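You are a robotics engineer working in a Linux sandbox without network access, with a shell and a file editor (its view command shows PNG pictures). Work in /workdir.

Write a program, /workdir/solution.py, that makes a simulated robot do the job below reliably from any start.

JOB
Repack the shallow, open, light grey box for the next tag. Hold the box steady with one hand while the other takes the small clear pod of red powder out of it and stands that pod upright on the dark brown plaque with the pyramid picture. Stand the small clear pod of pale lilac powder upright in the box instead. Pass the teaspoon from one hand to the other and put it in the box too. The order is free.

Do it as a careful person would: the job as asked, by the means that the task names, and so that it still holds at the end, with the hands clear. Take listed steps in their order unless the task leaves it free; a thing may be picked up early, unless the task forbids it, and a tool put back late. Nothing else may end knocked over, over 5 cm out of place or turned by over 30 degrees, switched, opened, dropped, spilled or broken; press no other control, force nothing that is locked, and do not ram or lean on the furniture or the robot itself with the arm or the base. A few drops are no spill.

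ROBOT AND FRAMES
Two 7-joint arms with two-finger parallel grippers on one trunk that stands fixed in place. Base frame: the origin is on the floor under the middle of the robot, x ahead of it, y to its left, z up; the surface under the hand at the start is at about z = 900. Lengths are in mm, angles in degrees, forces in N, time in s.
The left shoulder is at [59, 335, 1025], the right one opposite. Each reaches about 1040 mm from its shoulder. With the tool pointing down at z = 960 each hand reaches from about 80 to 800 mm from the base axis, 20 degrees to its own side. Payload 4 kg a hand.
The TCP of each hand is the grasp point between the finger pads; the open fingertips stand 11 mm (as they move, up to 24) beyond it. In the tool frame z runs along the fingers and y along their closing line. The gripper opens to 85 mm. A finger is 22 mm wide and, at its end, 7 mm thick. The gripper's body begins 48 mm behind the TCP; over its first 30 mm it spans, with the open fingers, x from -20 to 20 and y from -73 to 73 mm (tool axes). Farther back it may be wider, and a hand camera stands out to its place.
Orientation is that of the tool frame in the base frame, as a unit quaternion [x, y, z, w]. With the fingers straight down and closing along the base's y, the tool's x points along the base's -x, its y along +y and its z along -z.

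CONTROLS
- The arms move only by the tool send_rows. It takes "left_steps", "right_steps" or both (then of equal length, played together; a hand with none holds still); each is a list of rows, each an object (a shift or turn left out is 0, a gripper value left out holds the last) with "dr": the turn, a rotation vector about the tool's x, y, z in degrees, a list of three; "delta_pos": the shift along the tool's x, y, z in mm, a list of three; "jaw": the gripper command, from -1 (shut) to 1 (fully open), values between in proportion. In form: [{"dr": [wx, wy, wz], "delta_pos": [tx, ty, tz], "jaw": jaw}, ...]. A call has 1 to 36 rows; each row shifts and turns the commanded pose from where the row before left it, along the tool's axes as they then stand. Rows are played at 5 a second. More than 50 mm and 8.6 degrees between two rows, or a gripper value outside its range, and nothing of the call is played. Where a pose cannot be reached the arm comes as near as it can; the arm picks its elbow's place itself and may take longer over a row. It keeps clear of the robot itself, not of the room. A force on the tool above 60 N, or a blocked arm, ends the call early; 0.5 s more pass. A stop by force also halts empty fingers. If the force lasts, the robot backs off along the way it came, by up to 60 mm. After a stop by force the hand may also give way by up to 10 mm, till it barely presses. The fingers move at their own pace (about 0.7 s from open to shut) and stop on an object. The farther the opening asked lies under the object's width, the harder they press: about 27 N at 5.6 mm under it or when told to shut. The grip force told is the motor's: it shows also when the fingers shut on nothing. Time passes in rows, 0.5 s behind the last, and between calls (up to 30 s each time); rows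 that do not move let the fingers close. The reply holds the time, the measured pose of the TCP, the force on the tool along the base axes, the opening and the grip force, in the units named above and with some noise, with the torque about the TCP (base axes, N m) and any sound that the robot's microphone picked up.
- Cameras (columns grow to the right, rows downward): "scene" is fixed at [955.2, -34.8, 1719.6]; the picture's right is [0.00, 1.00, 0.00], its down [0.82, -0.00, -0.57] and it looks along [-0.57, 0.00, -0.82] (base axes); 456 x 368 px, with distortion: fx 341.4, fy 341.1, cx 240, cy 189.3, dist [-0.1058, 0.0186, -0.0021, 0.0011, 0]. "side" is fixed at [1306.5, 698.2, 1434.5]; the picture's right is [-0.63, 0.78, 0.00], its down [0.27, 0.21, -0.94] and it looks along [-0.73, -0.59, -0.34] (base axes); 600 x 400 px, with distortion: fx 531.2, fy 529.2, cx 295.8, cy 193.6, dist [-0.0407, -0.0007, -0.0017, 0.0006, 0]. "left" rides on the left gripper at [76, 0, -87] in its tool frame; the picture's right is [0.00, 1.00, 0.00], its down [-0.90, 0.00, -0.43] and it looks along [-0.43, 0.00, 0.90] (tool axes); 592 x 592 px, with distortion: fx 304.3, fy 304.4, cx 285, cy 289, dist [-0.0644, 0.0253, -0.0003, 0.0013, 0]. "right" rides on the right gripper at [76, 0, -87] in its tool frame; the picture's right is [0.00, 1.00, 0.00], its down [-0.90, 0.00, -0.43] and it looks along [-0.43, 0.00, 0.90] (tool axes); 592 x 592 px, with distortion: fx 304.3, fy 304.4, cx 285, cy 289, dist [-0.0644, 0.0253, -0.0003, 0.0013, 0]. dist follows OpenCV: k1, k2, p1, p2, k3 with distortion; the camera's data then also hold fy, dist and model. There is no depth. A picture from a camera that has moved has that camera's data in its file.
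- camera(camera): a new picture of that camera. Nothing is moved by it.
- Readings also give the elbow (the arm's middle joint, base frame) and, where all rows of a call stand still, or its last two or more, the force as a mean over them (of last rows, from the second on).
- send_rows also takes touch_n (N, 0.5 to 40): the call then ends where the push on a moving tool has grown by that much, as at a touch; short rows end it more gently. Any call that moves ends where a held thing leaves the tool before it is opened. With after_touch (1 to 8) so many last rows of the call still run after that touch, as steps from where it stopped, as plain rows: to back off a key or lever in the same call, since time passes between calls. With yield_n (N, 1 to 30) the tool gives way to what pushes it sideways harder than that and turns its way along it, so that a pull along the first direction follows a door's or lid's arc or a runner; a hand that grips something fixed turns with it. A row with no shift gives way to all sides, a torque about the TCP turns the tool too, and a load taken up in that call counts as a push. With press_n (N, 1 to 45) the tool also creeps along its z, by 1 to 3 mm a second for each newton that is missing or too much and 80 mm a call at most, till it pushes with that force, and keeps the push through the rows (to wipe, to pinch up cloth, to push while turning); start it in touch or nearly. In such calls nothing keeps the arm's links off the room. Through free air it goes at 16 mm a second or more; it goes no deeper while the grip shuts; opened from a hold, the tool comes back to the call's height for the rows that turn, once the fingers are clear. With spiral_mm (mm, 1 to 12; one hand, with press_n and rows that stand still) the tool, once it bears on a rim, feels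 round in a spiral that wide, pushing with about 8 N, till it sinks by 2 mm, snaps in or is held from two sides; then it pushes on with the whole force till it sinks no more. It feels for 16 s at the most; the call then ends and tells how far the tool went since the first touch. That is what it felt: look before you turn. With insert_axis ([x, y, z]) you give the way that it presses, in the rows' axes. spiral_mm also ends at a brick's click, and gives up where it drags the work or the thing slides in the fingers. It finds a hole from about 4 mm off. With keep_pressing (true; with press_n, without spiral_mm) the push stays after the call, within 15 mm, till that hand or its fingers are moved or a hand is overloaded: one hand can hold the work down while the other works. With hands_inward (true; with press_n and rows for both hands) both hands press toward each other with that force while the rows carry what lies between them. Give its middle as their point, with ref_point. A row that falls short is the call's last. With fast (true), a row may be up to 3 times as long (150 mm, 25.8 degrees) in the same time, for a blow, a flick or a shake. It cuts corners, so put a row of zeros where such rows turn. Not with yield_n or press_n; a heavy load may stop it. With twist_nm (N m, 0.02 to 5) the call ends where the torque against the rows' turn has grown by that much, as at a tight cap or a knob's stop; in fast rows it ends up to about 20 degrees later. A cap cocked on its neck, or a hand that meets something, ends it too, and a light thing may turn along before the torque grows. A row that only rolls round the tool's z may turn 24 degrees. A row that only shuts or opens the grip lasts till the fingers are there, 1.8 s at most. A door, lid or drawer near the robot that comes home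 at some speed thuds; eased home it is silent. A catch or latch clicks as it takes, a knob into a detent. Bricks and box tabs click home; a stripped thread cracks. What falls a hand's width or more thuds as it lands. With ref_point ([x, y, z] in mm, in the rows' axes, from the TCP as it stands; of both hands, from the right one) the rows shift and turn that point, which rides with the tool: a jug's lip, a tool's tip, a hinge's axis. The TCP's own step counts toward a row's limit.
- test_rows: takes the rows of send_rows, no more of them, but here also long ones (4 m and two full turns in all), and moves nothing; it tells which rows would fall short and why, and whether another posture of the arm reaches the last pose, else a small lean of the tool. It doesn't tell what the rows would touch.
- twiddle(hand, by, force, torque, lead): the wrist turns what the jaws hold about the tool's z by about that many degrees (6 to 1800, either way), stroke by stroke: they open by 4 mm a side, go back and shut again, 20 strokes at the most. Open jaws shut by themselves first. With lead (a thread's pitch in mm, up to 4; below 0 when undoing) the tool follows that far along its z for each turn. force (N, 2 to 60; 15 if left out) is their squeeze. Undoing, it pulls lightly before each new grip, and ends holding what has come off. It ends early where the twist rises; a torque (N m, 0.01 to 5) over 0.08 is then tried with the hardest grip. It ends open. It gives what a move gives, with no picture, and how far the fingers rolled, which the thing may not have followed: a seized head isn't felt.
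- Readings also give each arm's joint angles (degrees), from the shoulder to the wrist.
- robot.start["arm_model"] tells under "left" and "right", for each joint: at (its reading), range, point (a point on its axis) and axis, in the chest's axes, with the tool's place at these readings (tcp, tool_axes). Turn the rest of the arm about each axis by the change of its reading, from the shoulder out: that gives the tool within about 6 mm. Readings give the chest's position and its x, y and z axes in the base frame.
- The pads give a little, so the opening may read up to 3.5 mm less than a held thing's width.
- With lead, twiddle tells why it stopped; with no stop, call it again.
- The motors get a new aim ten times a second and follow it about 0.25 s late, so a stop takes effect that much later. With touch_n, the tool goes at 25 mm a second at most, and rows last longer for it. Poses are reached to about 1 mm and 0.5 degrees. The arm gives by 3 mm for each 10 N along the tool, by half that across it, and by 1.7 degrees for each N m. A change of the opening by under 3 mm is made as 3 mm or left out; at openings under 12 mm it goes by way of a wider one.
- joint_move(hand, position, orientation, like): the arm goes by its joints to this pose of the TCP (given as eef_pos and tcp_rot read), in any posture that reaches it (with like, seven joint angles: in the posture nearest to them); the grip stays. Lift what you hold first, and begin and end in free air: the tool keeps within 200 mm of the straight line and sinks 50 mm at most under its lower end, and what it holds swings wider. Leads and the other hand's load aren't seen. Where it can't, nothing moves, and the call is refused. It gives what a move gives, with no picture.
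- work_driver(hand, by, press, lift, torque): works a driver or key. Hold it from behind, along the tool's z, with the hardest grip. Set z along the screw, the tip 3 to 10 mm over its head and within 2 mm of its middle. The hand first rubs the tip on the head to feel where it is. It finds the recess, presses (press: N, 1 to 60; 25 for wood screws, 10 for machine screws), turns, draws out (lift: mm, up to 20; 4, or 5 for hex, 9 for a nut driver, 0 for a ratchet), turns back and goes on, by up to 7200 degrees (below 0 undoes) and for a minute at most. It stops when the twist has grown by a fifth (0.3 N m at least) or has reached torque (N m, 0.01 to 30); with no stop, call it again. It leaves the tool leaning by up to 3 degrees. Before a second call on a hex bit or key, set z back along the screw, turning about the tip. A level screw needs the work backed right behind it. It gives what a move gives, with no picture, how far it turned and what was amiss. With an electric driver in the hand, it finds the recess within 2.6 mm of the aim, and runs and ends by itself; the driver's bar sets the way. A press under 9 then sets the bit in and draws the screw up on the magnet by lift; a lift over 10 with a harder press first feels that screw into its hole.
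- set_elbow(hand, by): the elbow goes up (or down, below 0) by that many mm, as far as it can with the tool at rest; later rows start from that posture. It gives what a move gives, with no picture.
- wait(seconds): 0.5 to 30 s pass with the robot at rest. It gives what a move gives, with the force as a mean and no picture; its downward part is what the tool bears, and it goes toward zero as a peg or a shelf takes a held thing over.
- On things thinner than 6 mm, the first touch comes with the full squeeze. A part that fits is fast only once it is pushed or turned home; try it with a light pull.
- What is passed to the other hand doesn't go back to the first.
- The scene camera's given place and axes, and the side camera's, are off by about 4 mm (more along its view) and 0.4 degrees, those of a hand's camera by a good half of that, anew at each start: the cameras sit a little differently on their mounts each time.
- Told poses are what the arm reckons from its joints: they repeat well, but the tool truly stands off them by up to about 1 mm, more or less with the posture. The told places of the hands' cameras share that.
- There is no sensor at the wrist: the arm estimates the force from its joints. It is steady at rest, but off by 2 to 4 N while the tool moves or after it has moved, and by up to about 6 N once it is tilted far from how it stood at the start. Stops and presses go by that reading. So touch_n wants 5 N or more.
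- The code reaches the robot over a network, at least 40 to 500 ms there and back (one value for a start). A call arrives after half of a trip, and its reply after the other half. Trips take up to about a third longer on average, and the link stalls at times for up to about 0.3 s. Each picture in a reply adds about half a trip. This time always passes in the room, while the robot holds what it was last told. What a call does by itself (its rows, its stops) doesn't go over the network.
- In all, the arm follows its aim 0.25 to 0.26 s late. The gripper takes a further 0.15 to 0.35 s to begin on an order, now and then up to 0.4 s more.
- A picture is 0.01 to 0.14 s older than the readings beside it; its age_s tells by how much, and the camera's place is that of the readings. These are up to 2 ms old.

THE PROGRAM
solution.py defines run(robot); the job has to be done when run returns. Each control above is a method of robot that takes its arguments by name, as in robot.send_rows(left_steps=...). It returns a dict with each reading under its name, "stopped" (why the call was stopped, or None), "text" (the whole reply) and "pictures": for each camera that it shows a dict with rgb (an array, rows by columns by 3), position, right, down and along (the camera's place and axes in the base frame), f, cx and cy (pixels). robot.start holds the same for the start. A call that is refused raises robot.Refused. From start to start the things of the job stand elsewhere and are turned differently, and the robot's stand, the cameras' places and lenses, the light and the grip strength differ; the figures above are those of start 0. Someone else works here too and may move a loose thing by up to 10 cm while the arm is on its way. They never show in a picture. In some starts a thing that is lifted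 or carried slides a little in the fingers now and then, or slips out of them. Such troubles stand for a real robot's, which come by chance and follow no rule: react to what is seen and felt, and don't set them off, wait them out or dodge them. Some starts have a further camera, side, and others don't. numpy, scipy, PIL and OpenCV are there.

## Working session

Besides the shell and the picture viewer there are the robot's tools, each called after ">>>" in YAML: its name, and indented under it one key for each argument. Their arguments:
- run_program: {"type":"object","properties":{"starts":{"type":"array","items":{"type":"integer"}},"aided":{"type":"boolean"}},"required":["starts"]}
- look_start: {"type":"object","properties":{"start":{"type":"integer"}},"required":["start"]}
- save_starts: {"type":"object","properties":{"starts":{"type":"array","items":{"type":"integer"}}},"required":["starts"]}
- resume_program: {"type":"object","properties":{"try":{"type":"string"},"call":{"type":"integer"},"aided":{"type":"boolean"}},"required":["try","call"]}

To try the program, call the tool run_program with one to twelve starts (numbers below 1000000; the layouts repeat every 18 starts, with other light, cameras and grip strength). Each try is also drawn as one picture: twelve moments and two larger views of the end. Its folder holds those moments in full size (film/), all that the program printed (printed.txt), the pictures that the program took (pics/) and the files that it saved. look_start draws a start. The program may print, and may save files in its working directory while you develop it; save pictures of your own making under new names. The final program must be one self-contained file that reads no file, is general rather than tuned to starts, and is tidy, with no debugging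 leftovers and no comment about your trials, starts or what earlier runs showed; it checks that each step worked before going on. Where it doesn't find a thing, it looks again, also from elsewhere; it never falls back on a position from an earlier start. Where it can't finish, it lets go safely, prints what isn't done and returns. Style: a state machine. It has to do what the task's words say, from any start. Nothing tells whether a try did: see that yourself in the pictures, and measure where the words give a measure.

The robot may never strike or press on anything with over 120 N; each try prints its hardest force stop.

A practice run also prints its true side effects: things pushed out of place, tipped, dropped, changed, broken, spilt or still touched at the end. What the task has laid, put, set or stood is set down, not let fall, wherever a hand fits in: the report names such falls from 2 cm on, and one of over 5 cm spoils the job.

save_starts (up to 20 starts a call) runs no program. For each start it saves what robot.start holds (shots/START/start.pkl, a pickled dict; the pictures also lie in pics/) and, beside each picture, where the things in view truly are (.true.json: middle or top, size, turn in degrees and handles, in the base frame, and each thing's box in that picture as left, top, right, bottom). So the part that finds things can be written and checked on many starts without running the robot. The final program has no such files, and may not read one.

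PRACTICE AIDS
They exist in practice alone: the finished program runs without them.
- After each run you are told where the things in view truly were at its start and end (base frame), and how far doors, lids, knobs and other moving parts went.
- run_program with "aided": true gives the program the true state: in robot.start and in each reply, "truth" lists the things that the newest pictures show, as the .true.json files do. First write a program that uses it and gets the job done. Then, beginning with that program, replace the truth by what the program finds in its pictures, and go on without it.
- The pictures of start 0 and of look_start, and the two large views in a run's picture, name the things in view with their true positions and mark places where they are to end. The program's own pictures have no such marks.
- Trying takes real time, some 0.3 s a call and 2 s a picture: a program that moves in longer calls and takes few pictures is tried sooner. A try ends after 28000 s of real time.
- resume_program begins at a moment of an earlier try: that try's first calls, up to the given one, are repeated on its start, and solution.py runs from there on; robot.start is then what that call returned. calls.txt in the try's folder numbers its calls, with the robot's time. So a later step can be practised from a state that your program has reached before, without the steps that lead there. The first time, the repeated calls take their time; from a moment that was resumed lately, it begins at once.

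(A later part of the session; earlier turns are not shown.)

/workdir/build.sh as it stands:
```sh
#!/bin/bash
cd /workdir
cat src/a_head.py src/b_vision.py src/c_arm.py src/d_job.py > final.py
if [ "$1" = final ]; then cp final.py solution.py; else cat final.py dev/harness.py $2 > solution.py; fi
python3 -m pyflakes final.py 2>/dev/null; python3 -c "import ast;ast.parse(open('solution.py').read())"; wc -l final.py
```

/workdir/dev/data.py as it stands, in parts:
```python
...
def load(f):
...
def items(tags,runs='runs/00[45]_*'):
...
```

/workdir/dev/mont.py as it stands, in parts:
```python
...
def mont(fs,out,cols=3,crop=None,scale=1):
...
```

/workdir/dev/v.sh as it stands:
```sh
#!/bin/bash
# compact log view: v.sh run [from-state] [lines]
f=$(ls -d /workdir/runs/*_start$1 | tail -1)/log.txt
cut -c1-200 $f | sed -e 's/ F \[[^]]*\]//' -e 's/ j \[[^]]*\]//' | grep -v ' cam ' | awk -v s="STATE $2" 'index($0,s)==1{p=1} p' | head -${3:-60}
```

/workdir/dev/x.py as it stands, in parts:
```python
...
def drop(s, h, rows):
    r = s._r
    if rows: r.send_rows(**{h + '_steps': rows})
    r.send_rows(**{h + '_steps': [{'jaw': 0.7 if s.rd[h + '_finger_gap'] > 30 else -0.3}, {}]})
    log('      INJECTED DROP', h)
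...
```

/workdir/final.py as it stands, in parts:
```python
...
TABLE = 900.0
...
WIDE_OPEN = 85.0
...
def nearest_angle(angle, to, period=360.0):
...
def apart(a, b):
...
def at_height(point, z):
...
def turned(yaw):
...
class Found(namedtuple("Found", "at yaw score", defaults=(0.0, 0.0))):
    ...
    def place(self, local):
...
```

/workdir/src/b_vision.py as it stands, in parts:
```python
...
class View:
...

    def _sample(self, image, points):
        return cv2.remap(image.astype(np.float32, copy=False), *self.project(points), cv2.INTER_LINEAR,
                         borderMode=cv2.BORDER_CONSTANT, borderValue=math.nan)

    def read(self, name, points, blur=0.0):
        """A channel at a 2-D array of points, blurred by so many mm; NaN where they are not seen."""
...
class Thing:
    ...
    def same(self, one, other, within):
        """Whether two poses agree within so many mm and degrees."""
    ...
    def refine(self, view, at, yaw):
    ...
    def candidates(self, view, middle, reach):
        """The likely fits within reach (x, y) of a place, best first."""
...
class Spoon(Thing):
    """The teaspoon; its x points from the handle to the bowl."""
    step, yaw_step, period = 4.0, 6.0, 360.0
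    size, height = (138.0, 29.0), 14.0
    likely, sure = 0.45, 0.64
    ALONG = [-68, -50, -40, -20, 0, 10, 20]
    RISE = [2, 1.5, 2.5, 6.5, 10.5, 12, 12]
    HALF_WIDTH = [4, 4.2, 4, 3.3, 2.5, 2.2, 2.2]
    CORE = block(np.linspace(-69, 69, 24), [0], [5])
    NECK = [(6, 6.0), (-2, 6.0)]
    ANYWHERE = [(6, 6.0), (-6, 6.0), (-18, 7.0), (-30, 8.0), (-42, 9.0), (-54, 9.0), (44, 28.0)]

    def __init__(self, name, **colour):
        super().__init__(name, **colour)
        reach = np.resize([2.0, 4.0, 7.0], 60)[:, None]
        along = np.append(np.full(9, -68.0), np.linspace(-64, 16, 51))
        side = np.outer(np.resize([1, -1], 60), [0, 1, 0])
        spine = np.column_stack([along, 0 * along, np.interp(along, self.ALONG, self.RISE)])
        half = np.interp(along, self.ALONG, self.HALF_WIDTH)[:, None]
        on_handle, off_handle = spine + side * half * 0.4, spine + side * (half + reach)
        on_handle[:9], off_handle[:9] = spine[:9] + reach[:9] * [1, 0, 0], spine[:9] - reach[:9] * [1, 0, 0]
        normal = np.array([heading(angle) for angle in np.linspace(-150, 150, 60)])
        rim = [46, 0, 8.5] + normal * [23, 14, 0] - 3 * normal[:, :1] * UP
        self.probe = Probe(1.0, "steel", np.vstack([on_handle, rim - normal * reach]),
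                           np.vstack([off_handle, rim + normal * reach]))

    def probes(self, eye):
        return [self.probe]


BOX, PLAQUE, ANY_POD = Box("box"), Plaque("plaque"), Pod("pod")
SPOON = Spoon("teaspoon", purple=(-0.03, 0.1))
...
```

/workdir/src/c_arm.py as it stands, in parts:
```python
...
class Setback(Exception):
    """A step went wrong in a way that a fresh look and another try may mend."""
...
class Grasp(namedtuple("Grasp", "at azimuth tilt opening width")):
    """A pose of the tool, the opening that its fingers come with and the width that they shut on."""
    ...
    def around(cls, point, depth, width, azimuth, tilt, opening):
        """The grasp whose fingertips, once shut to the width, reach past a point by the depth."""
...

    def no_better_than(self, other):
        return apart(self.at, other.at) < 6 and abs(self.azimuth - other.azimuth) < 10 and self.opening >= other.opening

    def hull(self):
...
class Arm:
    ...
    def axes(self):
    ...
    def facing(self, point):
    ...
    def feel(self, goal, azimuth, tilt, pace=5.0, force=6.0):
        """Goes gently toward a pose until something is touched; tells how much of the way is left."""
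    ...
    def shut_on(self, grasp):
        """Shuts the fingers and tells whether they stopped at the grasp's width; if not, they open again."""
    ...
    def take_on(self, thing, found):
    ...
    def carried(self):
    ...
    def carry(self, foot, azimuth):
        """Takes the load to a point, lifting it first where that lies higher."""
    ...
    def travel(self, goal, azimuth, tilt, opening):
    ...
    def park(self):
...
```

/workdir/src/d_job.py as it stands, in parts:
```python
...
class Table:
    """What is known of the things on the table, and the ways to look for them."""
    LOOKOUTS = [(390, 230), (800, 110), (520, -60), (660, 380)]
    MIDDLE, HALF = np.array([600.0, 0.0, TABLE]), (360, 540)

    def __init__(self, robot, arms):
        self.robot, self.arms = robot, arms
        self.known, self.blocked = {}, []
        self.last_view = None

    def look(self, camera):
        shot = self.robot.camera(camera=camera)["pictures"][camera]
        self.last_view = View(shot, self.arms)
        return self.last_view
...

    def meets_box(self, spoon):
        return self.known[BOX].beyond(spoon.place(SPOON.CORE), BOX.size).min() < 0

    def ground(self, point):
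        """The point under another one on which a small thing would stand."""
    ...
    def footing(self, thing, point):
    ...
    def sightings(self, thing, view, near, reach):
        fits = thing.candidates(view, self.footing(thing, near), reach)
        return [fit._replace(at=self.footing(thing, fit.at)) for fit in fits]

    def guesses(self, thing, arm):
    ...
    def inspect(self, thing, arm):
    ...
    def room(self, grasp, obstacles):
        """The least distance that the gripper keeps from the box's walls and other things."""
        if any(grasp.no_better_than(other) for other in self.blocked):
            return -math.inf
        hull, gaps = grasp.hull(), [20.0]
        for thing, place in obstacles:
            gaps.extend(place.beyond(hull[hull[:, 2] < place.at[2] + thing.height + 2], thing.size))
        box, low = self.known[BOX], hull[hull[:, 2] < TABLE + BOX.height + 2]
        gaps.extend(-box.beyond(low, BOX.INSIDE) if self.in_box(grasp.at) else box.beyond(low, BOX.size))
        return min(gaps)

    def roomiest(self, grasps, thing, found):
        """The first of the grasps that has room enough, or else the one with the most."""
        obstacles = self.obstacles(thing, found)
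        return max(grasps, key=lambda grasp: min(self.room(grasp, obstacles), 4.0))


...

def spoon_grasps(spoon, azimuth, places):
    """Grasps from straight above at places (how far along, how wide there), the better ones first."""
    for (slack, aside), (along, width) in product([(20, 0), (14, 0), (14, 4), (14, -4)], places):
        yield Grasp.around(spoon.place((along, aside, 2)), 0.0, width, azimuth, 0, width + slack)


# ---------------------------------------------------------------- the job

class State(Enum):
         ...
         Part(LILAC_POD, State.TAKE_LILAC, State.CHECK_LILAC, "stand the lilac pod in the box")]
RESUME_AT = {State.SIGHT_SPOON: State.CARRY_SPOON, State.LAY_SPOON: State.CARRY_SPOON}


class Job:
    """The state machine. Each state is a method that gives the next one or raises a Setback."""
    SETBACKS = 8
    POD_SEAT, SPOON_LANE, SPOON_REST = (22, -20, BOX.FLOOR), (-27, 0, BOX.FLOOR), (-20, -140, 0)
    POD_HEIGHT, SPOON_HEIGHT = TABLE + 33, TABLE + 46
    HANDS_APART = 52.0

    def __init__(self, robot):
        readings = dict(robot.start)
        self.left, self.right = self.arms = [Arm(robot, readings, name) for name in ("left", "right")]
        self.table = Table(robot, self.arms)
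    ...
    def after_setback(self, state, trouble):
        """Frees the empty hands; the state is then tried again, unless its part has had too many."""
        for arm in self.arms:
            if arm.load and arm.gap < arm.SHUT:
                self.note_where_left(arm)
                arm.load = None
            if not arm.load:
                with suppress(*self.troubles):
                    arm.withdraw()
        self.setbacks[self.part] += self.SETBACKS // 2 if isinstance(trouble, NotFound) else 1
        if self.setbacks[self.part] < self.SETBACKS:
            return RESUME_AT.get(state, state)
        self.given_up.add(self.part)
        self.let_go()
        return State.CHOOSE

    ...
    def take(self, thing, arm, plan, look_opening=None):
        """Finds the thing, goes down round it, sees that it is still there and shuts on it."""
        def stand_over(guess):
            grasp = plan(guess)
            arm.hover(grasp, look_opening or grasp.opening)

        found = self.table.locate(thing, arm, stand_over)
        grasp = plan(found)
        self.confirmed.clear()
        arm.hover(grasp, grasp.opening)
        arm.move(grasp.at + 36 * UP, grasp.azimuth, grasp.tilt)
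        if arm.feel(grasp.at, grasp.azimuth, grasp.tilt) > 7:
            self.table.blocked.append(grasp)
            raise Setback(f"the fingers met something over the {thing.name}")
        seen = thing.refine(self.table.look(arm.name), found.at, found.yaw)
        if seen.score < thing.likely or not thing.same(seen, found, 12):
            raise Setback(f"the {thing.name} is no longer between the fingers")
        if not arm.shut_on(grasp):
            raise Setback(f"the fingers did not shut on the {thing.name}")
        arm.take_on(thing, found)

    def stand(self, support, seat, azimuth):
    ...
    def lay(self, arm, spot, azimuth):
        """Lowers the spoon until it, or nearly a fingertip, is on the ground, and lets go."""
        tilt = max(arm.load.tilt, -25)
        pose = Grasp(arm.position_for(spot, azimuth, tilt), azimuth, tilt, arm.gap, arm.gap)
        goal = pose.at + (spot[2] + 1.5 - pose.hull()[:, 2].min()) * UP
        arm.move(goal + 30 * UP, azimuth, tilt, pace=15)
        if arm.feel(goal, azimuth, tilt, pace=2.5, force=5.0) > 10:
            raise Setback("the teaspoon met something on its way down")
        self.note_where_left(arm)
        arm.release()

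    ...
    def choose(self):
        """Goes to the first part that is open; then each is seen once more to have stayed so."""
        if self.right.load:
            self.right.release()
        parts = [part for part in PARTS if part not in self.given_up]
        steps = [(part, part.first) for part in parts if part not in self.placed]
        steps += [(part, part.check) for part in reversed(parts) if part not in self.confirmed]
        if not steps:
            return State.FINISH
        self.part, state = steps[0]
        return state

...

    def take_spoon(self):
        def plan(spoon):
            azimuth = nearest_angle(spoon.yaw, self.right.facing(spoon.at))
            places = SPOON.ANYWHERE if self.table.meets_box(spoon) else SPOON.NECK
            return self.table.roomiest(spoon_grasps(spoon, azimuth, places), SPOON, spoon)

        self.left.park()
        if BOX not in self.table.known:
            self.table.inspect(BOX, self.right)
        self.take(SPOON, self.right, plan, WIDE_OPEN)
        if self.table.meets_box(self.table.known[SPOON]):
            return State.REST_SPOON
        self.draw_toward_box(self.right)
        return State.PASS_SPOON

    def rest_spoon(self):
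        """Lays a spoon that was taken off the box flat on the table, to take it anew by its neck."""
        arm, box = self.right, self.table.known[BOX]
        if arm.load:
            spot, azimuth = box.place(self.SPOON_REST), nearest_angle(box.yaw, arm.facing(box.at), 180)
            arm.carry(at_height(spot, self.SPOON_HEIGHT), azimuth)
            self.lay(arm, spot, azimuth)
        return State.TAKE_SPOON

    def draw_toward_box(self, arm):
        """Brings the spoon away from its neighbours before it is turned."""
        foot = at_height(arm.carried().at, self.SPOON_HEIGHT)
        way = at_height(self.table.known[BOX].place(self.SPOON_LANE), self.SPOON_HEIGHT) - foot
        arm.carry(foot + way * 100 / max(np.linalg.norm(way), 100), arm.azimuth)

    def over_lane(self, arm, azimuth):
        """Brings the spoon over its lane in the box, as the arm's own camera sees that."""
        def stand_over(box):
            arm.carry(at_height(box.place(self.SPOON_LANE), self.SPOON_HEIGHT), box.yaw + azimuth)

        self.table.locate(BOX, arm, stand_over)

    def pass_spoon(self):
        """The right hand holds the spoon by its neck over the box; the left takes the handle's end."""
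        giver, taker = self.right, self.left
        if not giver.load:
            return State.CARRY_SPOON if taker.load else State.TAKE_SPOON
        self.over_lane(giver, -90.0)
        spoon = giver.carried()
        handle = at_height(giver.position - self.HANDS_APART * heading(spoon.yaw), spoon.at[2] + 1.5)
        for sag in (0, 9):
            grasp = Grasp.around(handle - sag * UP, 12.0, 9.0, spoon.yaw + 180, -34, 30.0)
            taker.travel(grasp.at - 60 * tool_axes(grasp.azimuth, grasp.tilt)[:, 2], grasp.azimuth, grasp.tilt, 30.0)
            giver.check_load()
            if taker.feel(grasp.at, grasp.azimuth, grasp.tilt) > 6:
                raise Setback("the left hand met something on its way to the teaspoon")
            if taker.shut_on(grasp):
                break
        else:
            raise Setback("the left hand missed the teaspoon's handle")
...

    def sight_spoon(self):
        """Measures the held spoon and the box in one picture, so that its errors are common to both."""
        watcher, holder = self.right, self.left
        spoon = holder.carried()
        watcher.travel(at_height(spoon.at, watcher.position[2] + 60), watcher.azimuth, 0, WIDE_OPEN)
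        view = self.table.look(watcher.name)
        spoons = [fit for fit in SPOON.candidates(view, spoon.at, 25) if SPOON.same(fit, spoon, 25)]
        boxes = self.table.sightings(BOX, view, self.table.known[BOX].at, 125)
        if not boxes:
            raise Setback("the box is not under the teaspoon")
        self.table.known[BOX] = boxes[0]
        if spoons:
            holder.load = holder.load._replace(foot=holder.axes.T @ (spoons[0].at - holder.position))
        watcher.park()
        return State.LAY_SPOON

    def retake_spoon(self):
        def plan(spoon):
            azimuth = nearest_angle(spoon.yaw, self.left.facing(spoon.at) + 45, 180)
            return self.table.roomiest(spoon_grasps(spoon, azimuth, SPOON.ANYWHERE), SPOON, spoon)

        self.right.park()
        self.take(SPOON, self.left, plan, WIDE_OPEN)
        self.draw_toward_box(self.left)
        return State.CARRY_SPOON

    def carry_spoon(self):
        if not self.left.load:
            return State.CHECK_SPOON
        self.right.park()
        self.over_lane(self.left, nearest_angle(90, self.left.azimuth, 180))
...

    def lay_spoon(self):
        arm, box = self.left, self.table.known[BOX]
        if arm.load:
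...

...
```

View /workdir/pics/m1.png

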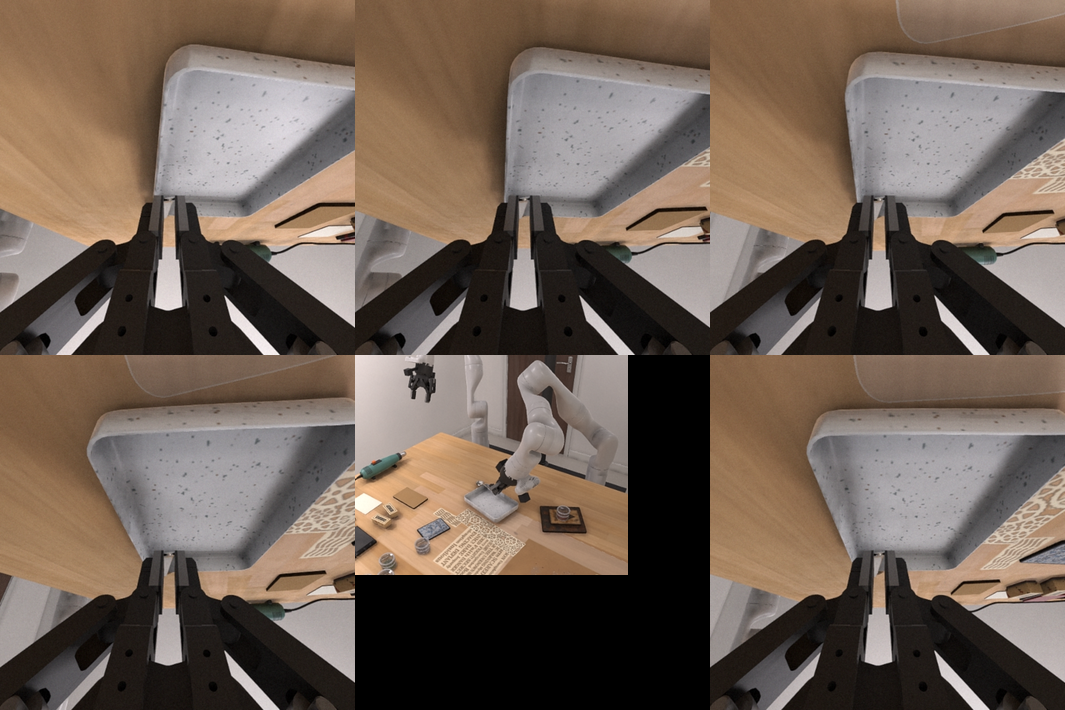

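```bash
cd /workdir && f() { sed -e 's/, 9[01][04].0\]/]/g' -e 's/send_ //' -e 's/  */ /g' -e 's/stopped in row//' -e 's/the force on the tool.*//' -e 's/(right hand)://' | cut -c1-90; }; for s in 96 98; do echo $s; dev/v.sh $s pass_spoon 70 | f | grep -E 'touch|T |see teasp' | head -22; done; python3 - <<'E'
import sys; sys.path.insert(0,'dev')
from data import *; from mont import mont
import glob
a=sorted(glob.glob('runs/011_start96/*take_spoon.pkl'));b=sorted(glob.glob('runs/011_start98/*take_spoon.pkl'))
mont([load(f)[1]['rgb'] for f in (a[7],a[-1],b[4],b[8])],'pics/m1.png',4,crop=(100,60,492,452),scale=0.8)
E
```

```text
96
 T teaspoon [444.0, -207.0, 907.0] yaw -27.0 tilt 0
 see teaspoon [([444.9, -207.0], -25.6, 0.87)]
 see teaspoon [([443.6, -206.5], -27.0, 0.88)]
 63 t110 r n=8 touch [447.5, -212.4, 945.6] gap 19.4 STOP  6  
 64 t112 r n=4 touch [447.7, -212.0, 945.6] gap 19.4 STOP  2  
 see teaspoon [([443.3, -207.5], -25.5, 0.84)]
 70 t120 r n=8 touch [440.4, -209.2, 945.7] gap 20.5 STOP  6  
 71 t121 r n=4 touch [440.3, -209.3, 945.7] gap 20.5 STOP  2  
 see teaspoon [([444.3, -206.3], -26.3, 0.84)]
 77 t130 r n=8 touch [451.8, -205.3, 945.7] gap 19.4 STOP  6  
 78 t131 r n=4 touch [452.3, -204.9, 945.6] gap 20.2 STOP  2  
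 see teaspoon [([444.6, -208.5], -25.3, 0.85)]
 84 t140 r n=8 touch [444.8, -203.5, 945.7] gap 19.4 STOP  6  
 85 t141 r n=4 touch [445.0, -203.2, 945.7] gap 19.4 STOP  2  
 see teaspoon [([442.7, -207.6], -26.3, 0.86)]
 91 t150 r n=8 touch [448.2, -210.1, 945.2] gap 26.3 STOP  6  
 92 t151 r n=4 touch [448.2, -210.8, 945.5] gap 26.3 STOP  2  
 see teaspoon [([443.1, -207.5], -26.0, 0.85)]
 98 t160 r n=8 touch [448.4, -209.8, 945.3] gap 26.3 STOP  6  
 99 t161 r n=4 touch [448.6, -209.8, 945.2] gap 26.3 STOP  2  
98
 T teaspoon [507.0, -178.0, 929.0] yaw 12.0 tilt 13
 see teaspoon [([498.8, -177.6], 18.4, 0.58)]
 52 t84 r n=8 touch [502.8, -171.5, 940.0] gap 20.0 STOP  8  
 53 t86 r n=2 touch [503.0, -171.6, 940.0] gap 20.0 STOP  2  
 see teaspoon [([504.9, -178.3], 12.8, 0.57)]
 59 t93 r n=8 touch [510.1, -173.7, 944.3] gap 20.5 STOP  7  
 60 t94 r n=3 touch [510.1, -173.4, 940.1] gap 20.5 STOP  3  
 61 t96 r n=2 touch [510.0, -173.3, 940.0] gap 20.5 STOP  2  
 T powder tray [500.0, -112.0, 911.0] yaw -90.0 tilt 0
 see teaspoon [([511.0, -178.0], 13.8, 0.65)]
 67 t103 r n=8 touch [516.6, -172.2, 940.0] gap 19.6 STOP  8  
 68 t104 r n=2 touch [516.7, -172.3, 939.9] gap 19.6 STOP  2  
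 T teaspoon [509.0, -179.0, 929.0] yaw 12.0 tilt 14
 see teaspoon [([500.3, -180.7], 17.3, 0.55)]
 74 t112 r n=8 touch [540.8, -164.2, 944.0] gap 42.3 STOP  7  
 75 t113 r n=3 touch [541.0, -164.3, 944.0] gap 42.3 STOP  2  
 see teaspoon [([511.4, -178.0], 14.2, 0.62)]
 82 t122 r n=8 touch [493.0, -178.0, 945.8] gap 20.5 STOP  7  
 83 t123 r n=3 touch [493.0, -178.3, 945.9] gap 20.5 STOP  2  
 see teaspoon [([499.2, -179.0], 16.9, 0.53), ([556.4, -120.9], -92.3, 0.46)]
 see teaspoon [([513.0, -177.9], 14.0, 0.58), ([500.9, -179.5], 16.5, 0.54)]
 see teaspoon [([502.0, -178.4], 18.7, 0.57)]
```

View /workdir/pics/m1.png

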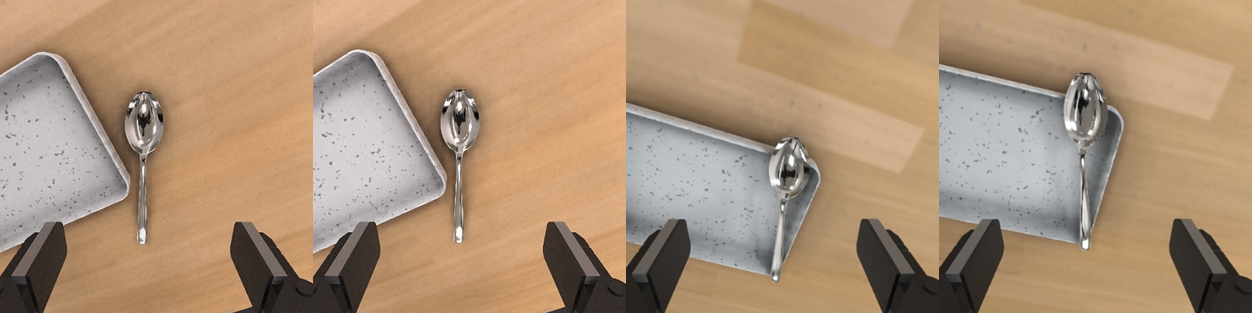

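```bash
cd /workdir && python3 - <<'E'
def rep(a,b):
    global s
    assert s.count(a)==1,(s.count(a),a)
    s=s.replace(a,b)
s=open('src/b_vision.py').read()
rep("""    NECK = [(6, 6.0), (-2, 6.0)]
    ANYWHERE = [(6, 6.0), (-6, 6.0), (-18, 7.0), (-30, 8.0), (-42, 9.0), (-54, 9.0), (44, 28.0)]
""","""    NECK, WIDTH_AT = (2, 0, 0), {6: 6.0, -2: 6.0, -16: 7.0, -28: 8.0, 44: 28.0, -40: 9.0, -52: 9.0}
""")
rep('''    def _sample(self, image, points):''','''    def in_line(self, point, z):
        """The point at a height that the camera sees in the same place as the given one."""
        return self.eye + (point - self.eye) * (z - self.eye[2]) / (point[2] - self.eye[2])

    def _sample(self, image, points):''')
open('src/b_vision.py','w').write(s)

s=open('src/c_arm.py').read()
rep('''    def no_better_than(self, other):
        return apart(self.at, other.at) < 6 and abs(self.azimuth - other.azimuth) < 10 and self.opening >= other.opening
''','''    def like(self, other):
        return np.linalg.norm(self.at - other.at) < 7 and abs(self.azimuth - other.azimuth) < 10
''')
open('src/c_arm.py','w').write(s)

s=open('src/d_job.py').read()
rep("self.known, self.blocked = {}, []","self.known, self.failed_grasps = {}, []")
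rep('''    def meets_box(self, spoon):
        return self.known[BOX].beyond(spoon.place(SPOON.CORE), BOX.size).min() < 0
''','''    def on_rim(self, spoon):
        beyond = self.known[BOX].beyond(spoon.place(SPOON.CORE), BOX.size)
        return beyond.min() < 0 and beyond.max() > -5
''')
rep('''        return [fit._replace(at=self.footing(thing, fit.at)) for fit in fits]
''','''        fits = [fit._replace(at=self.footing(thing, fit.at)) for fit in fits]
        fits += [thing.refine(view, view.in_line(fit.at, self.RIM), fit.yaw)
                 for fit in fits if thing is SPOON and self.on_rim(fit)]
        return sorted(fits, key=lambda fit: -fit.score)
''')
rep('''    MIDDLE, HALF = np.array([600.0, 0.0, TABLE]), (360, 540)
''','''    MIDDLE, HALF = np.array([600.0, 0.0, TABLE]), (360, 540)
    RIM = TABLE + BOX.height
''')
rep('''        if any(grasp.no_better_than(other) for other in self.blocked):
            return -math.inf
''','')
rep("hull[:, 2] < TABLE + BOX.height + 2]","hull[:, 2] < self.RIM + 2]")
rep('''        """The first of the grasps that has room enough, or else the one with the most."""
        obstacles = self.obstacles(thing, found)
        return max(grasps, key=lambda grasp: min(self.room(grasp, obstacles), 4.0))
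''','''        """Of the grasps that have not failed, the first with room enough, or else the one with the most."""
        obstacles = self.obstacles(thing, found)
        return max(grasps, key=lambda grasp: (not any(map(grasp.like, self.failed_grasps)),
                                              min(self.room(grasp, obstacles), 4.0)))

    def spoon_grasp(self, spoon, azimuth):
        levels = [self.ground(spoon.at)[2] + 1.5] + [self.RIM + 2.5] * bool(self.on_rim(spoon))
        return self.roomiest(spoon_grasps(spoon, azimuth, levels), SPOON, spoon)
''')
a=s.index('def spoon_grasps('); b=s.index('# ---------------------------------------------------------------- the job')
s=s[:a]+'''def spoon_grasps(spoon, azimuth, levels):
    """Grasps from straight above with the fingertips down to one of the levels, the better ones first."""
    for level, (slack, aside), (along, width) in product(levels, [(20, 0), (14, 0), (14, 4), (14, -4)],
                                                         SPOON.WIDTH_AT.items()):
        yield Grasp.around(at_height(spoon.place((along, aside, 0)), level), 0.0, width, azimuth, 0, width + slack)


'''+s[b:]
rep('''RESUME_AT = {State.SIGHT_SPOON: State.CARRY_SPOON, State.LAY_SPOON: State.CARRY_SPOON}
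''','')
rep("return RESUME_AT.get(state, state)","return state")
rep("SETBACKS = 8","SETBACKS = 12")
rep("self.table.blocked.append(grasp)","self.table.failed_grasps.append(grasp)")
rep('''        if not arm.shut_on(grasp):
''','''        if not arm.shut_on(grasp):
            self.table.failed_grasps.append(grasp)
''')
rep('''        arm.take_on(thing, found)
''','''        arm.take_on(thing, found._replace(at=self.table.footing(thing, found.at)))
        return found
''')
rep('''        if arm.feel(goal, azimuth, tilt, pace=2.5, force=5.0) > 10:
            raise Setback("the teaspoon met something on its way down")
''','''        arm.feel(goal, azimuth, tilt, pace=2.5, force=5.0)
''')
a=s.index('    def take_spoon(self):'); b=s.index('    def rest_spoon(self):')
s=s[:a]+'''    def take_spoon(self):
        def plan(spoon):
            return self.table.spoon_grasp(spoon, nearest_angle(spoon.yaw, self.right.facing(spoon.at)))

        self.left.park()
        if BOX not in self.table.known:
            self.table.inspect(BOX, self.right)
        spoon = self.take(SPOON, self.right, plan, WIDE_OPEN)
        if self.table.on_rim(spoon) or apart(self.right.position, spoon.place(SPOON.NECK)) > 10:
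            return State.REST_SPOON
        self.draw_toward(self.right, self.SPOON_LANE)
        return State.PASS_SPOON

'''+s[b:]
rep('''"""Lays a spoon that was taken off the box flat on the table, to take it anew by its neck."""''','''"""Lays a spoon that is held awkwardly beside the box, to take it anew by its neck."""''')
rep('''            arm.carry(at_height(spot, self.SPOON_HEIGHT), azimuth)
''','''            self.draw_toward(arm, self.SPOON_REST)
            arm.carry(at_height(spot, self.SPOON_HEIGHT), azimuth)
''')
a=s.index('    def draw_toward_box(self, arm):'); b=s.index('    def over_lane(')
s=s[:a]+'''    def draw_toward(self, arm, spot):
        """Brings the spoon away from its neighbours, toward a spot of the box, before it is turned."""
        foot = at_height(arm.carried().at, self.SPOON_HEIGHT)
        way = at_height(self.table.known[BOX].place(spot), self.SPOON_HEIGHT) - foot
        arm.carry(foot + way * 100 / max(np.linalg.norm(way), 100), arm.azimuth)

'''+s[b:]
rep("return State.CARRY_SPOON if taker.load else State.TAKE_SPOON","return State.SIGHT_SPOON if taker.load else State.TAKE_SPOON")
a=s.index('    def sight_spoon(self):'); b=s.index('    def lay_spoon(self):')
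s=s[:a]+'''    def sight_spoon(self):
        """Measures the held spoon and the box in one picture, so that its errors are common to both."""
        watcher, holder = self.right, self.left
        spoon, box = holder.carried(), self.table.known[BOX]
        watcher.travel(at_height(spoon.at, TABLE + 160), box.yaw - 90, 0, WIDE_OPEN)
        view = self.table.look(watcher.name)
        spoons = [fit for fit in SPOON.candidates(view, spoon.at, 25) if SPOON.same(fit, spoon, 25)]
        boxes = [fit for fit in self.table.sightings(BOX, view, box.at, 125) if fit.score > BOX.sure]
        if boxes:
            self.table.known[BOX] = boxes[0]
        if spoons:
            holder.load = holder.load._replace(foot=holder.axes.T @ (spoons[0].at - holder.position))
        watcher.park()
        return State.LAY_SPOON

    def retake_spoon(self):
        def plan(spoon):
            return self.table.spoon_grasp(spoon, nearest_angle(spoon.yaw, self.left.facing(spoon.at) + 45, 180))

        self.right.park()
        self.take(SPOON, self.left, plan, WIDE_OPEN)
        return State.CARRY_SPOON

    def carry_spoon(self):
        if self.left.load:
            self.draw_toward(self.left, self.SPOON_LANE)
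            self.over_lane(self.left, nearest_angle(90, self.left.azimuth, 180))
        return State.LAY_SPOON

'''+s[b:]
rep('''        watcher, holder = self.right, self.left
''','''        watcher, holder = self.right, self.left
        if not holder.load:
            return State.CHECK_SPOON
''')
open('src/d_job.py','w').write(s)
E
cat > dev/f1.py <<'E'
FAULTS = {11: ('lay_spoon', 'left', 1, 0.0, [{'dr': [0, 0, 8]}, {'dr': [0, 0, 8], 'delta_pos': [0, 15, 0]}]),
 6: ('pass_spoon', 'right', 3, 0.2), 8: ('pass_spoon', 'right', 3, 0.15), 17: ('lay_spoon', 'left', 1, 0.0, [{'delta_pos': [25, 0, -17]}, {'delta_pos': [25, 0, -17]}]),
 9: ('pass_spoon', 'right', 3, 0.6), 7: ('pass_spoon', 'right', 3, 0.55)}
E
sed -i "s/r.send_rows(\*\*{h + '_steps': \[{'jaw': 0.7 if s.rd\[h + '_finger_gap'\] > 30 else -0.3}, {}\]})/r.send_rows(**{h + '_steps': [{'jaw': 0.7 if s.rd[h + '_finger_gap'] > 30 else -0.3}, {}, {}, {}, {'delta_pos': [0, 0, -30 * (h == 'left')]}]})/" dev/inject_base.py; grep -c "h == 'left'" dev/inject_base.py
cat dev/inject_base.py dev/f1.py > dev/x.py; ./build.sh dev dev/x.py
```

```text
1
1025 final.py
```

>>> run_program:
  starts: [96,98,101,107,99,97]
  aided: true

```text
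start 96: the program ran to its end; ended at 278 s after 185 calls; force stops 0; side effects: none; picture: runs/012_start96/film.png
truly, at the start (base frame, mm): powder tray middle [500.0, -110.0, 911.0], turned -90.0 degrees; red powder jar middle [500.0, -80.0, 918.0], turned -90.0 degrees; rust plaque middle [515.0, 218.0, 907.0], turned 168.0 degrees; lilac powder jar middle [865.0, 42.0, 914.0], turned 160.0 degrees; powder tray top [500.0, -110.0, 904.0], turned -90.0 degrees; teaspoon middle [533.0, -292.0, 907.0], turned -20.0 degrees; red powder lid middle [500.0, -80.0, 929.0], turned -90.0 degrees; gear stencil middle [688.0, 118.0, 901.0], its own corners [[667.0, 245.0, 902.0], [647.0, -4.0, 900.0], [709.0, -9.0, 901.0], [729.0, 240.0, 902.0]], 100% lying open
truly, at the end (base frame, mm): powder tray middle [499.0, -114.0, 911.0], turned -89.0 degrees; red powder jar middle [515.0, 216.0, 928.0], turned -89.0 degrees; rust plaque middle [515.0, 218.0, 907.0], turned 168.0 degrees; lilac powder jar middle [521.0, -134.0, 918.0], turned 160.0 degrees; powder tray top [499.0, -114.0, 904.0], turned -89.0 degrees; teaspoon middle [488.0, -205.0, 919.0], turned -10.0 degrees; red powder lid middle [514.0, 216.0, 939.0], turned -89.0 degrees; heat tool middle [665.0, -425.0, 928.0], turned -90.0 degrees; lilac powder lid middle [521.0, -134.0, 929.0], turned 160.0 degrees; heat tool switch middle [700.0, -425.0, 961.0], slid to 0.0 (shut 0.0, open 12.0); wooden rubbing stick middle [695.0, 492.0, 902.0], turned -142.0 degrees
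truly, parts that move: heat tool switch slides from 0 (shut) to 12 (open) mm: 0 at the start, 0 to 0 on the way, 0 at the end
PASS_SPOON: injected: the held thing left the tool
TAKE_SPOON: the fingers did not shut on the teaspoon
TAKE_SPOON: the fingers did not shut on the teaspoon
TAKE_SPOON: the fingers did not shut on the teaspoon
TAKE_SPOON: the fingers did not shut on the teaspoon
TAKE_SPOON: the fingers did not shut on the teaspoon
TAKE_SPOON: the fingers did not shut on the teaspoon
TAKE_SPOON: the fingers did not shut on the teaspoon
TAKE_SPOON: the fingers did not shut on the teaspoon
TAKE_SPOON: the fingers did not shut on the teaspoon
TAKE_SPOON: the fingers did not shut on the teaspoon
TAKE_SPOON: the fingers met something over the teaspoon
Not done: pass the teaspoon over and put it in the box.

start 98: the program ran to its end; ended at 195 s after 135 calls; force stops 0; side effects: none; picture: runs/012_start98/film.png
truly, at the start (base frame, mm): powder tray middle [500.0, -110.0, 911.0], turned -90.0 degrees; red powder jar middle [500.0, -80.0, 918.0], turned -90.0 degrees; rust plaque middle [509.0, 192.0, 907.0], turned 97.0 degrees; lilac powder jar middle [865.0, 42.0, 914.0], turned 160.0 degrees; powder tray top [500.0, -110.0, 904.0], turned -90.0 degrees; teaspoon middle [567.0, -278.0, 907.0], turned 29.0 degrees; red powder lid middle [500.0, -80.0, 929.0], turned -90.0 degrees; heat tool middle [665.0, -425.0, 928.0], turned -90.0 degrees; heat tool switch middle [700.0, -425.0, 961.0], slid to 0.0 (shut 0.0, open 12.0); long board middle [725.0, -180.0, 903.0], turned -90.0 degrees
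truly, at the end (base frame, mm): powder tray middle [498.0, -111.0, 911.0], turned -89.0 degrees; red powder jar middle [507.0, 192.0, 928.0], turned -90.0 degrees; rust plaque middle [509.0, 192.0, 907.0], turned 97.0 degrees; lilac powder jar middle [520.0, -133.0, 918.0], turned 160.0 degrees; powder tray top [498.0, -111.0, 904.0], turned -89.0 degrees; teaspoon middle [471.0, -110.0, 911.0], turned -90.0 degrees; red powder lid middle [507.0, 192.0, 939.0], turned -90.0 degrees; heat tool middle [665.0, -425.0, 928.0], turned -90.0 degrees; heat tool switch middle [700.0, -425.0, 961.0], slid to 0.0 (shut 0.0, open 12.0); lilac powder lid middle [520.0, -133.0, 929.0], turned 160.0 degrees; wooden rubbing stick middle [695.0, 493.0, 902.0], turned -142.0 degrees
truly, parts that move: heat tool switch slides from 0 (shut) to 12 (open) mm: 0 at the start, 0 to 0 on the way, 0 at the end
TAKE_SPOON: the teaspoon is no longer between the fingers
PASS_SPOON: injected: the held thing left the tool

start 101: the program ran to its end; ended at 175 s after 125 calls; force stops 0; side effects: none; picture: runs/012_start101/film.png
truly, at the start (base frame, mm): powder tray middle [450.0, -110.0, 911.0], turned -90.0 degrees; red powder jar middle [450.0, -80.0, 918.0], turned -90.0 degrees; rust plaque middle [456.0, 305.0, 907.0], turned 18.0 degrees; lilac powder jar middle [815.0, 42.0, 914.0], turned 160.0 degrees; powder tray top [450.0, -110.0, 904.0], turned -90.0 degrees; teaspoon middle [497.0, -289.0, 907.0], turned -36.0 degrees; red powder lid middle [450.0, -80.0, 929.0], turned -90.0 degrees; gear stencil middle [638.0, 118.0, 901.0], its own corners [[617.0, 245.0, 902.0], [597.0, -4.0, 900.0], [659.0, -9.0, 901.0], [679.0, 240.0, 902.0]],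 100% lying open; wave stencil middle [669.0, 4.0, 900.0], its own corners [[651.0, 60.0, 901.0], [647.0, -50.0, 900.0], [687.0, -51.0, 900.0], [691.0, 59.0, 901.0]], 100% lying open
truly, at the end (base frame, mm): powder tray middle [449.0, -113.0, 911.0], turned -89.0 degrees; red powder jar middle [456.0, 303.0, 928.0], turned -90.0 degrees; rust plaque middle [456.0, 305.0, 907.0], turned 18.0 degrees; lilac powder jar middle [471.0, -133.0, 918.0], turned 161.0 degrees; powder tray top [449.0, -113.0, 904.0], turned -89.0 degrees; teaspoon middle [424.0, -116.0, 911.0], turned -87.0 degrees; red powder lid middle [456.0, 303.0, 939.0], turned -90.0 degrees; heat tool switch middle [650.0, -425.0, 961.0], slid to 0.0 (shut 0.0, open 12.0); heat tool middle [615.0, -425.0, 928.0], turned -90.0 degrees; lilac powder lid middle [471.0, -133.0, 929.0], turned 161.0 degrees; wooden rubbing stick middle [645.0, 492.0, 902.0], turned -142.0 degrees; rub-on transfer sheet middle [596.0, 689.0, 901.0], its own corners [[474.0, 729.0, 900.0], [518.0, 587.0, 901.0], [718.0, 649.0, 902.0], [675.0, 790.0, 900.0]], 100% lying open; frosted table mat middle [740.0, 441.0, 901.0], turned -90.0 degrees; brown craft sheet middle [742.0, 438.0, 901.0], its own corners [[593.0, 639.0, 901.0], [592.0, 239.0, 901.0], [891.0, 238.0, 901.0], [892.0, 638.0, 901.0]], 100% lying open; long board middle [675.0, -180.0, 903.0], turned -90.0 degrees
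truly, parts that move: heat tool switch slides from 0 (shut) to 12 (open) mm: 0 at the start, 0 to 0 on the way, 0 at the end
TAKE_SPOON: the teaspoon is no longer between the fingers
LAY_SPOON: injected: the held thing left the tool
The teaspoon is not in its place.

start 107: the program ran to its end; ended at 214 s after 113 calls; force stops 0; side effects: none; picture: runs/012_start107/film.png
truly, at the start (base frame, mm): powder tray middle [450.0, -110.0, 911.0], turned -90.0 degrees; red powder jar middle [450.0, -80.0, 918.0], turned -90.0 degrees; rust plaque middle [457.0, 298.0, 907.0], turned -33.0 degrees; lilac powder jar middle [815.0, 42.0, 914.0], turned 160.0 degrees; powder tray top [450.0, -110.0, 904.0], turned -90.0 degrees; teaspoon middle [411.0, -289.0, 907.0], turned -68.0 degrees; red powder lid middle [450.0, -80.0, 929.0], turned -90.0 degrees; gear stencil middle [638.0, 118.0, 901.0], its own corners [[617.0, 245.0, 902.0], [597.0, -4.0, 900.0], [659.0, -9.0, 901.0], [679.0, 240.0, 902.0]], 100% lying open; wave stencil middle [669.0, 4.0, 900.0], its own corners [[651.0, 60.0, 901.0], [647.0, -50.0, 900.0], [687.0, -51.0, 900.0], [691.0, 59.0, 901.0]], 100% lying open; word stencil middle [734.0, 146.0, 901.0], its own corners [[642.0, 229.0, 901.0], [649.0, 57.0, 900.0], [826.0, 64.0, 900.0], [820.0, 236.0, 901.0]], 100% lying open; long board middle [675.0, -180.0, 903.0], turned -90.0 degrees
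truly, at the end (base frame, mm): powder tray middle [449.0, -113.0, 911.0], turned -89.0 degrees; red powder jar middle [458.0, 297.0, 928.0], turned -89.0 degrees; rust plaque middle [457.0, 298.0, 907.0], turned -33.0 degrees; lilac powder jar middle [471.0, -131.0, 918.0], turned 160.0 degrees; powder tray top [449.0, -113.0, 904.0], turned -89.0 degrees; teaspoon middle [422.0, -114.0, 911.0], turned -89.0 degrees; red powder lid middle [458.0, 297.0, 939.0], turned -89.0 degrees; heat tool switch middle [650.0, -425.0, 961.0], slid to 0.0 (shut 0.0, open 12.0); heat tool middle [615.0, -425.0, 928.0], turned -90.0 degrees; lilac powder lid middle [471.0, -131.0, 929.0], turned 160.0 degrees; wooden rubbing stick middle [645.0, 492.0, 902.0], turned -142.0 degrees; rub-on transfer sheet middle [596.0, 689.0, 901.0], its own corners [[474.0, 729.0, 900.0], [518.0, 587.0, 901.0], [718.0, 649.0, 902.0], [675.0, 790.0, 900.0]], 100% lying open; frosted table mat middle [740.0, 441.0, 901.0], turned -90.0 degrees; brown craft sheet middle [742.0, 438.0, 901.0], its own corners [[593.0, 639.0, 901.0], [592.0, 239.0, 901.0], [891.0, 238.0, 901.0], [892.0, 638.0, 901.0]], 100% lying open; long board middle [675.0, -180.0, 903.0], turned -90.0 degrees
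truly, parts that move: heat tool switch slides from 0 (shut) to 12 (open) mm: 0 at the start, 0 to 0 on the way, 0 at the end
LAY_SPOON: injected: the held thing left the tool
The teaspoon is not in its place.

start 99: the program ran to its end; ended at 189 s after 123 calls; force stops 0; side effects: none; picture: runs/012_start99/film.png
truly, at the start (base frame, mm): powder tray middle [450.0, -110.0, 911.0], turned -90.0 degrees; red powder jar middle [450.0, -80.0, 918.0], turned -90.0 degrees; rust plaque middle [525.0, 94.0, 907.0], turned -91.0 degrees; lilac powder jar middle [815.0, 42.0, 914.0], turned 160.0 degrees; powder tray top [450.0, -110.0, 904.0], turned -90.0 degrees; teaspoon middle [367.0, -370.0, 907.0], turned 143.0 degrees; red powder lid middle [450.0, -80.0, 929.0], turned -90.0 degrees; gear stencil middle [638.0, 118.0, 901.0], its own corners [[617.0, 245.0, 902.0], [597.0, -4.0, 900.0], [659.0, -9.0, 901.0], [679.0, 240.0, 902.0]], 100% lying open; long board middle [675.0, -180.0, 903.0], turned -90.0 degrees
truly, at the end (base frame, mm): powder tray middle [450.0, -112.0, 911.0], turned -90.0 degrees; red powder jar middle [527.0, 93.0, 928.0], turned -89.0 degrees; rust plaque middle [525.0, 94.0, 907.0], turned -91.0 degrees; lilac powder jar middle [473.0, -132.0, 918.0], turned 160.0 degrees; powder tray top [450.0, -112.0, 904.0], turned -90.0 degrees; teaspoon middle [422.0, -109.0, 911.0], turned -88.0 degrees; heat tool switch middle [650.0, -425.0, 961.0], slid to 0.0 (shut 0.0, open 12.0); heat tool middle [615.0, -425.0, 928.0], turned -90.0 degrees; lilac powder lid middle [473.0, -132.0, 929.0], turned 160.0 degrees; wooden rubbing stick middle [645.0, 492.0, 902.0], turned -142.0 degrees; red powder lid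 middle [527.0, 93.0, 939.0], turned -89.0 degrees; frosted table mat middle [740.0, 441.0, 901.0], turned -90.0 degrees; brown craft sheet middle [742.0, 438.0, 901.0], its own corners [[593.0, 639.0, 901.0], [592.0, 239.0, 901.0], [891.0, 238.0, 901.0], [892.0, 638.0, 901.0]], 100% lying open; long board middle [675.0, -180.0, 903.0], turned -90.0 degrees
truly, parts that move: heat tool switch slides from 0 (shut) to 12 (open) mm: 0 at the start, 0 to 0 on the way, 0 at the end
PASS_SPOON: injected: the held thing left the tool

start 97: the program ran to its end; ended at 206 s after 120 calls; force stops 0; side effects: none; picture: runs/012_start97/film.png
truly, at the start (base frame, mm): powder tray middle [400.0, -160.0, 911.0], turned -90.0 degrees; red powder jar middle [400.0, -130.0, 918.0], turned -90.0 degrees; rust plaque middle [417.0, 182.0, 907.0], turned 86.0 degrees; lilac powder jar middle [765.0, -8.0, 914.0], turned 160.0 degrees; powder tray top [400.0, -160.0, 904.0], turned -90.0 degrees; teaspoon middle [349.0, -337.0, 907.0], turned 53.0 degrees; red powder lid middle [400.0, -130.0, 929.0], turned -90.0 degrees; gear stencil middle [588.0, 68.0, 901.0], its own corners [[567.0, 195.0, 902.0], [547.0, -54.0, 900.0], [609.0, -59.0, 901.0], [629.0, 190.0, 902.0]], 100% lying open; long board middle [625.0, -230.0, 903.0], turned -90.0 degrees; heat tool switch middle [600.0, -475.0, 961.0], slid to 0.0 (shut 0.0, open 12.0); heat tool middle [565.0, -475.0, 928.0], turned -90.0 degrees; wave stencil middle [619.0, -46.0, 900.0], its own corners [[601.0, 10.0, 901.0], [597.0, -100.0, 900.0], [637.0, -101.0, 900.0], [641.0, 9.0, 901.0]], 100% lying open; remedy word stamp middle [720.0, -218.0, 912.0], turned -103.0 degrees; word stencil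 middle [684.0, 96.0, 901.0], its own corners [[592.0, 179.0, 901.0], [599.0, 7.0, 900.0], [776.0, 14.0, 900.0], [770.0, 186.0, 901.0]], 100% lying open; blue art tile middle [688.0, -43.0, 902.0], turned -105.0 degrees
truly, at the end (base frame, mm): powder tray middle [400.0, -162.0, 911.0], turned -90.0 degrees; red powder jar middle [417.0, 182.0, 928.0], turned -90.0 degrees; rust plaque middle [417.0, 182.0, 907.0], turned 86.0 degrees; lilac powder jar middle [421.0, -183.0, 918.0], turned 160.0 degrees; powder tray top [400.0, -162.0, 904.0], turned -90.0 degrees; teaspoon middle [373.0, -159.0, 911.0], turned -91.0 degrees; heat tool switch middle [600.0, -475.0, 961.0], slid to 0.0 (shut 0.0, open 12.0); red powder lid middle [417.0, 182.0, 939.0], turned -90.0 degrees; heat tool middle [565.0, -475.0, 928.0], turned -90.0 degrees; lilac powder lid middle [421.0, -183.0, 929.0], turned 160.0 degrees; wooden rubbing stick middle [595.0, 442.0, 902.0], turned -142.0 degrees; rub-on transfer sheet middle [546.0, 639.0, 901.0], its own corners [[424.0, 679.0, 900.0], [468.0, 537.0, 901.0], [668.0, 599.0, 902.0], [625.0, 740.0, 900.0]], 100% lying open; long board middle [625.0, -230.0, 903.0], turned -90.0 degrees; frosted table mat middle [690.0, 391.0, 901.0], turned -90.0 degrees; brown craft sheet middle [692.0, 388.0, 901.0], its own corners [[543.0, 589.0, 901.0], [542.0, 189.0, 901.0], [841.0, 188.0, 901.0], [842.0, 588.0, 901.0]], 100% lying open; painted tag middle [719.0, 515.0, 903.0], turned -100.0 degrees
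truly, parts that move: heat tool switch slides from 0 (shut) to 12 (open) mm: 0 at the start, 0 to 0 on the way, 0 at the end
PASS_SPOON: injected: the held thing left the tool
```

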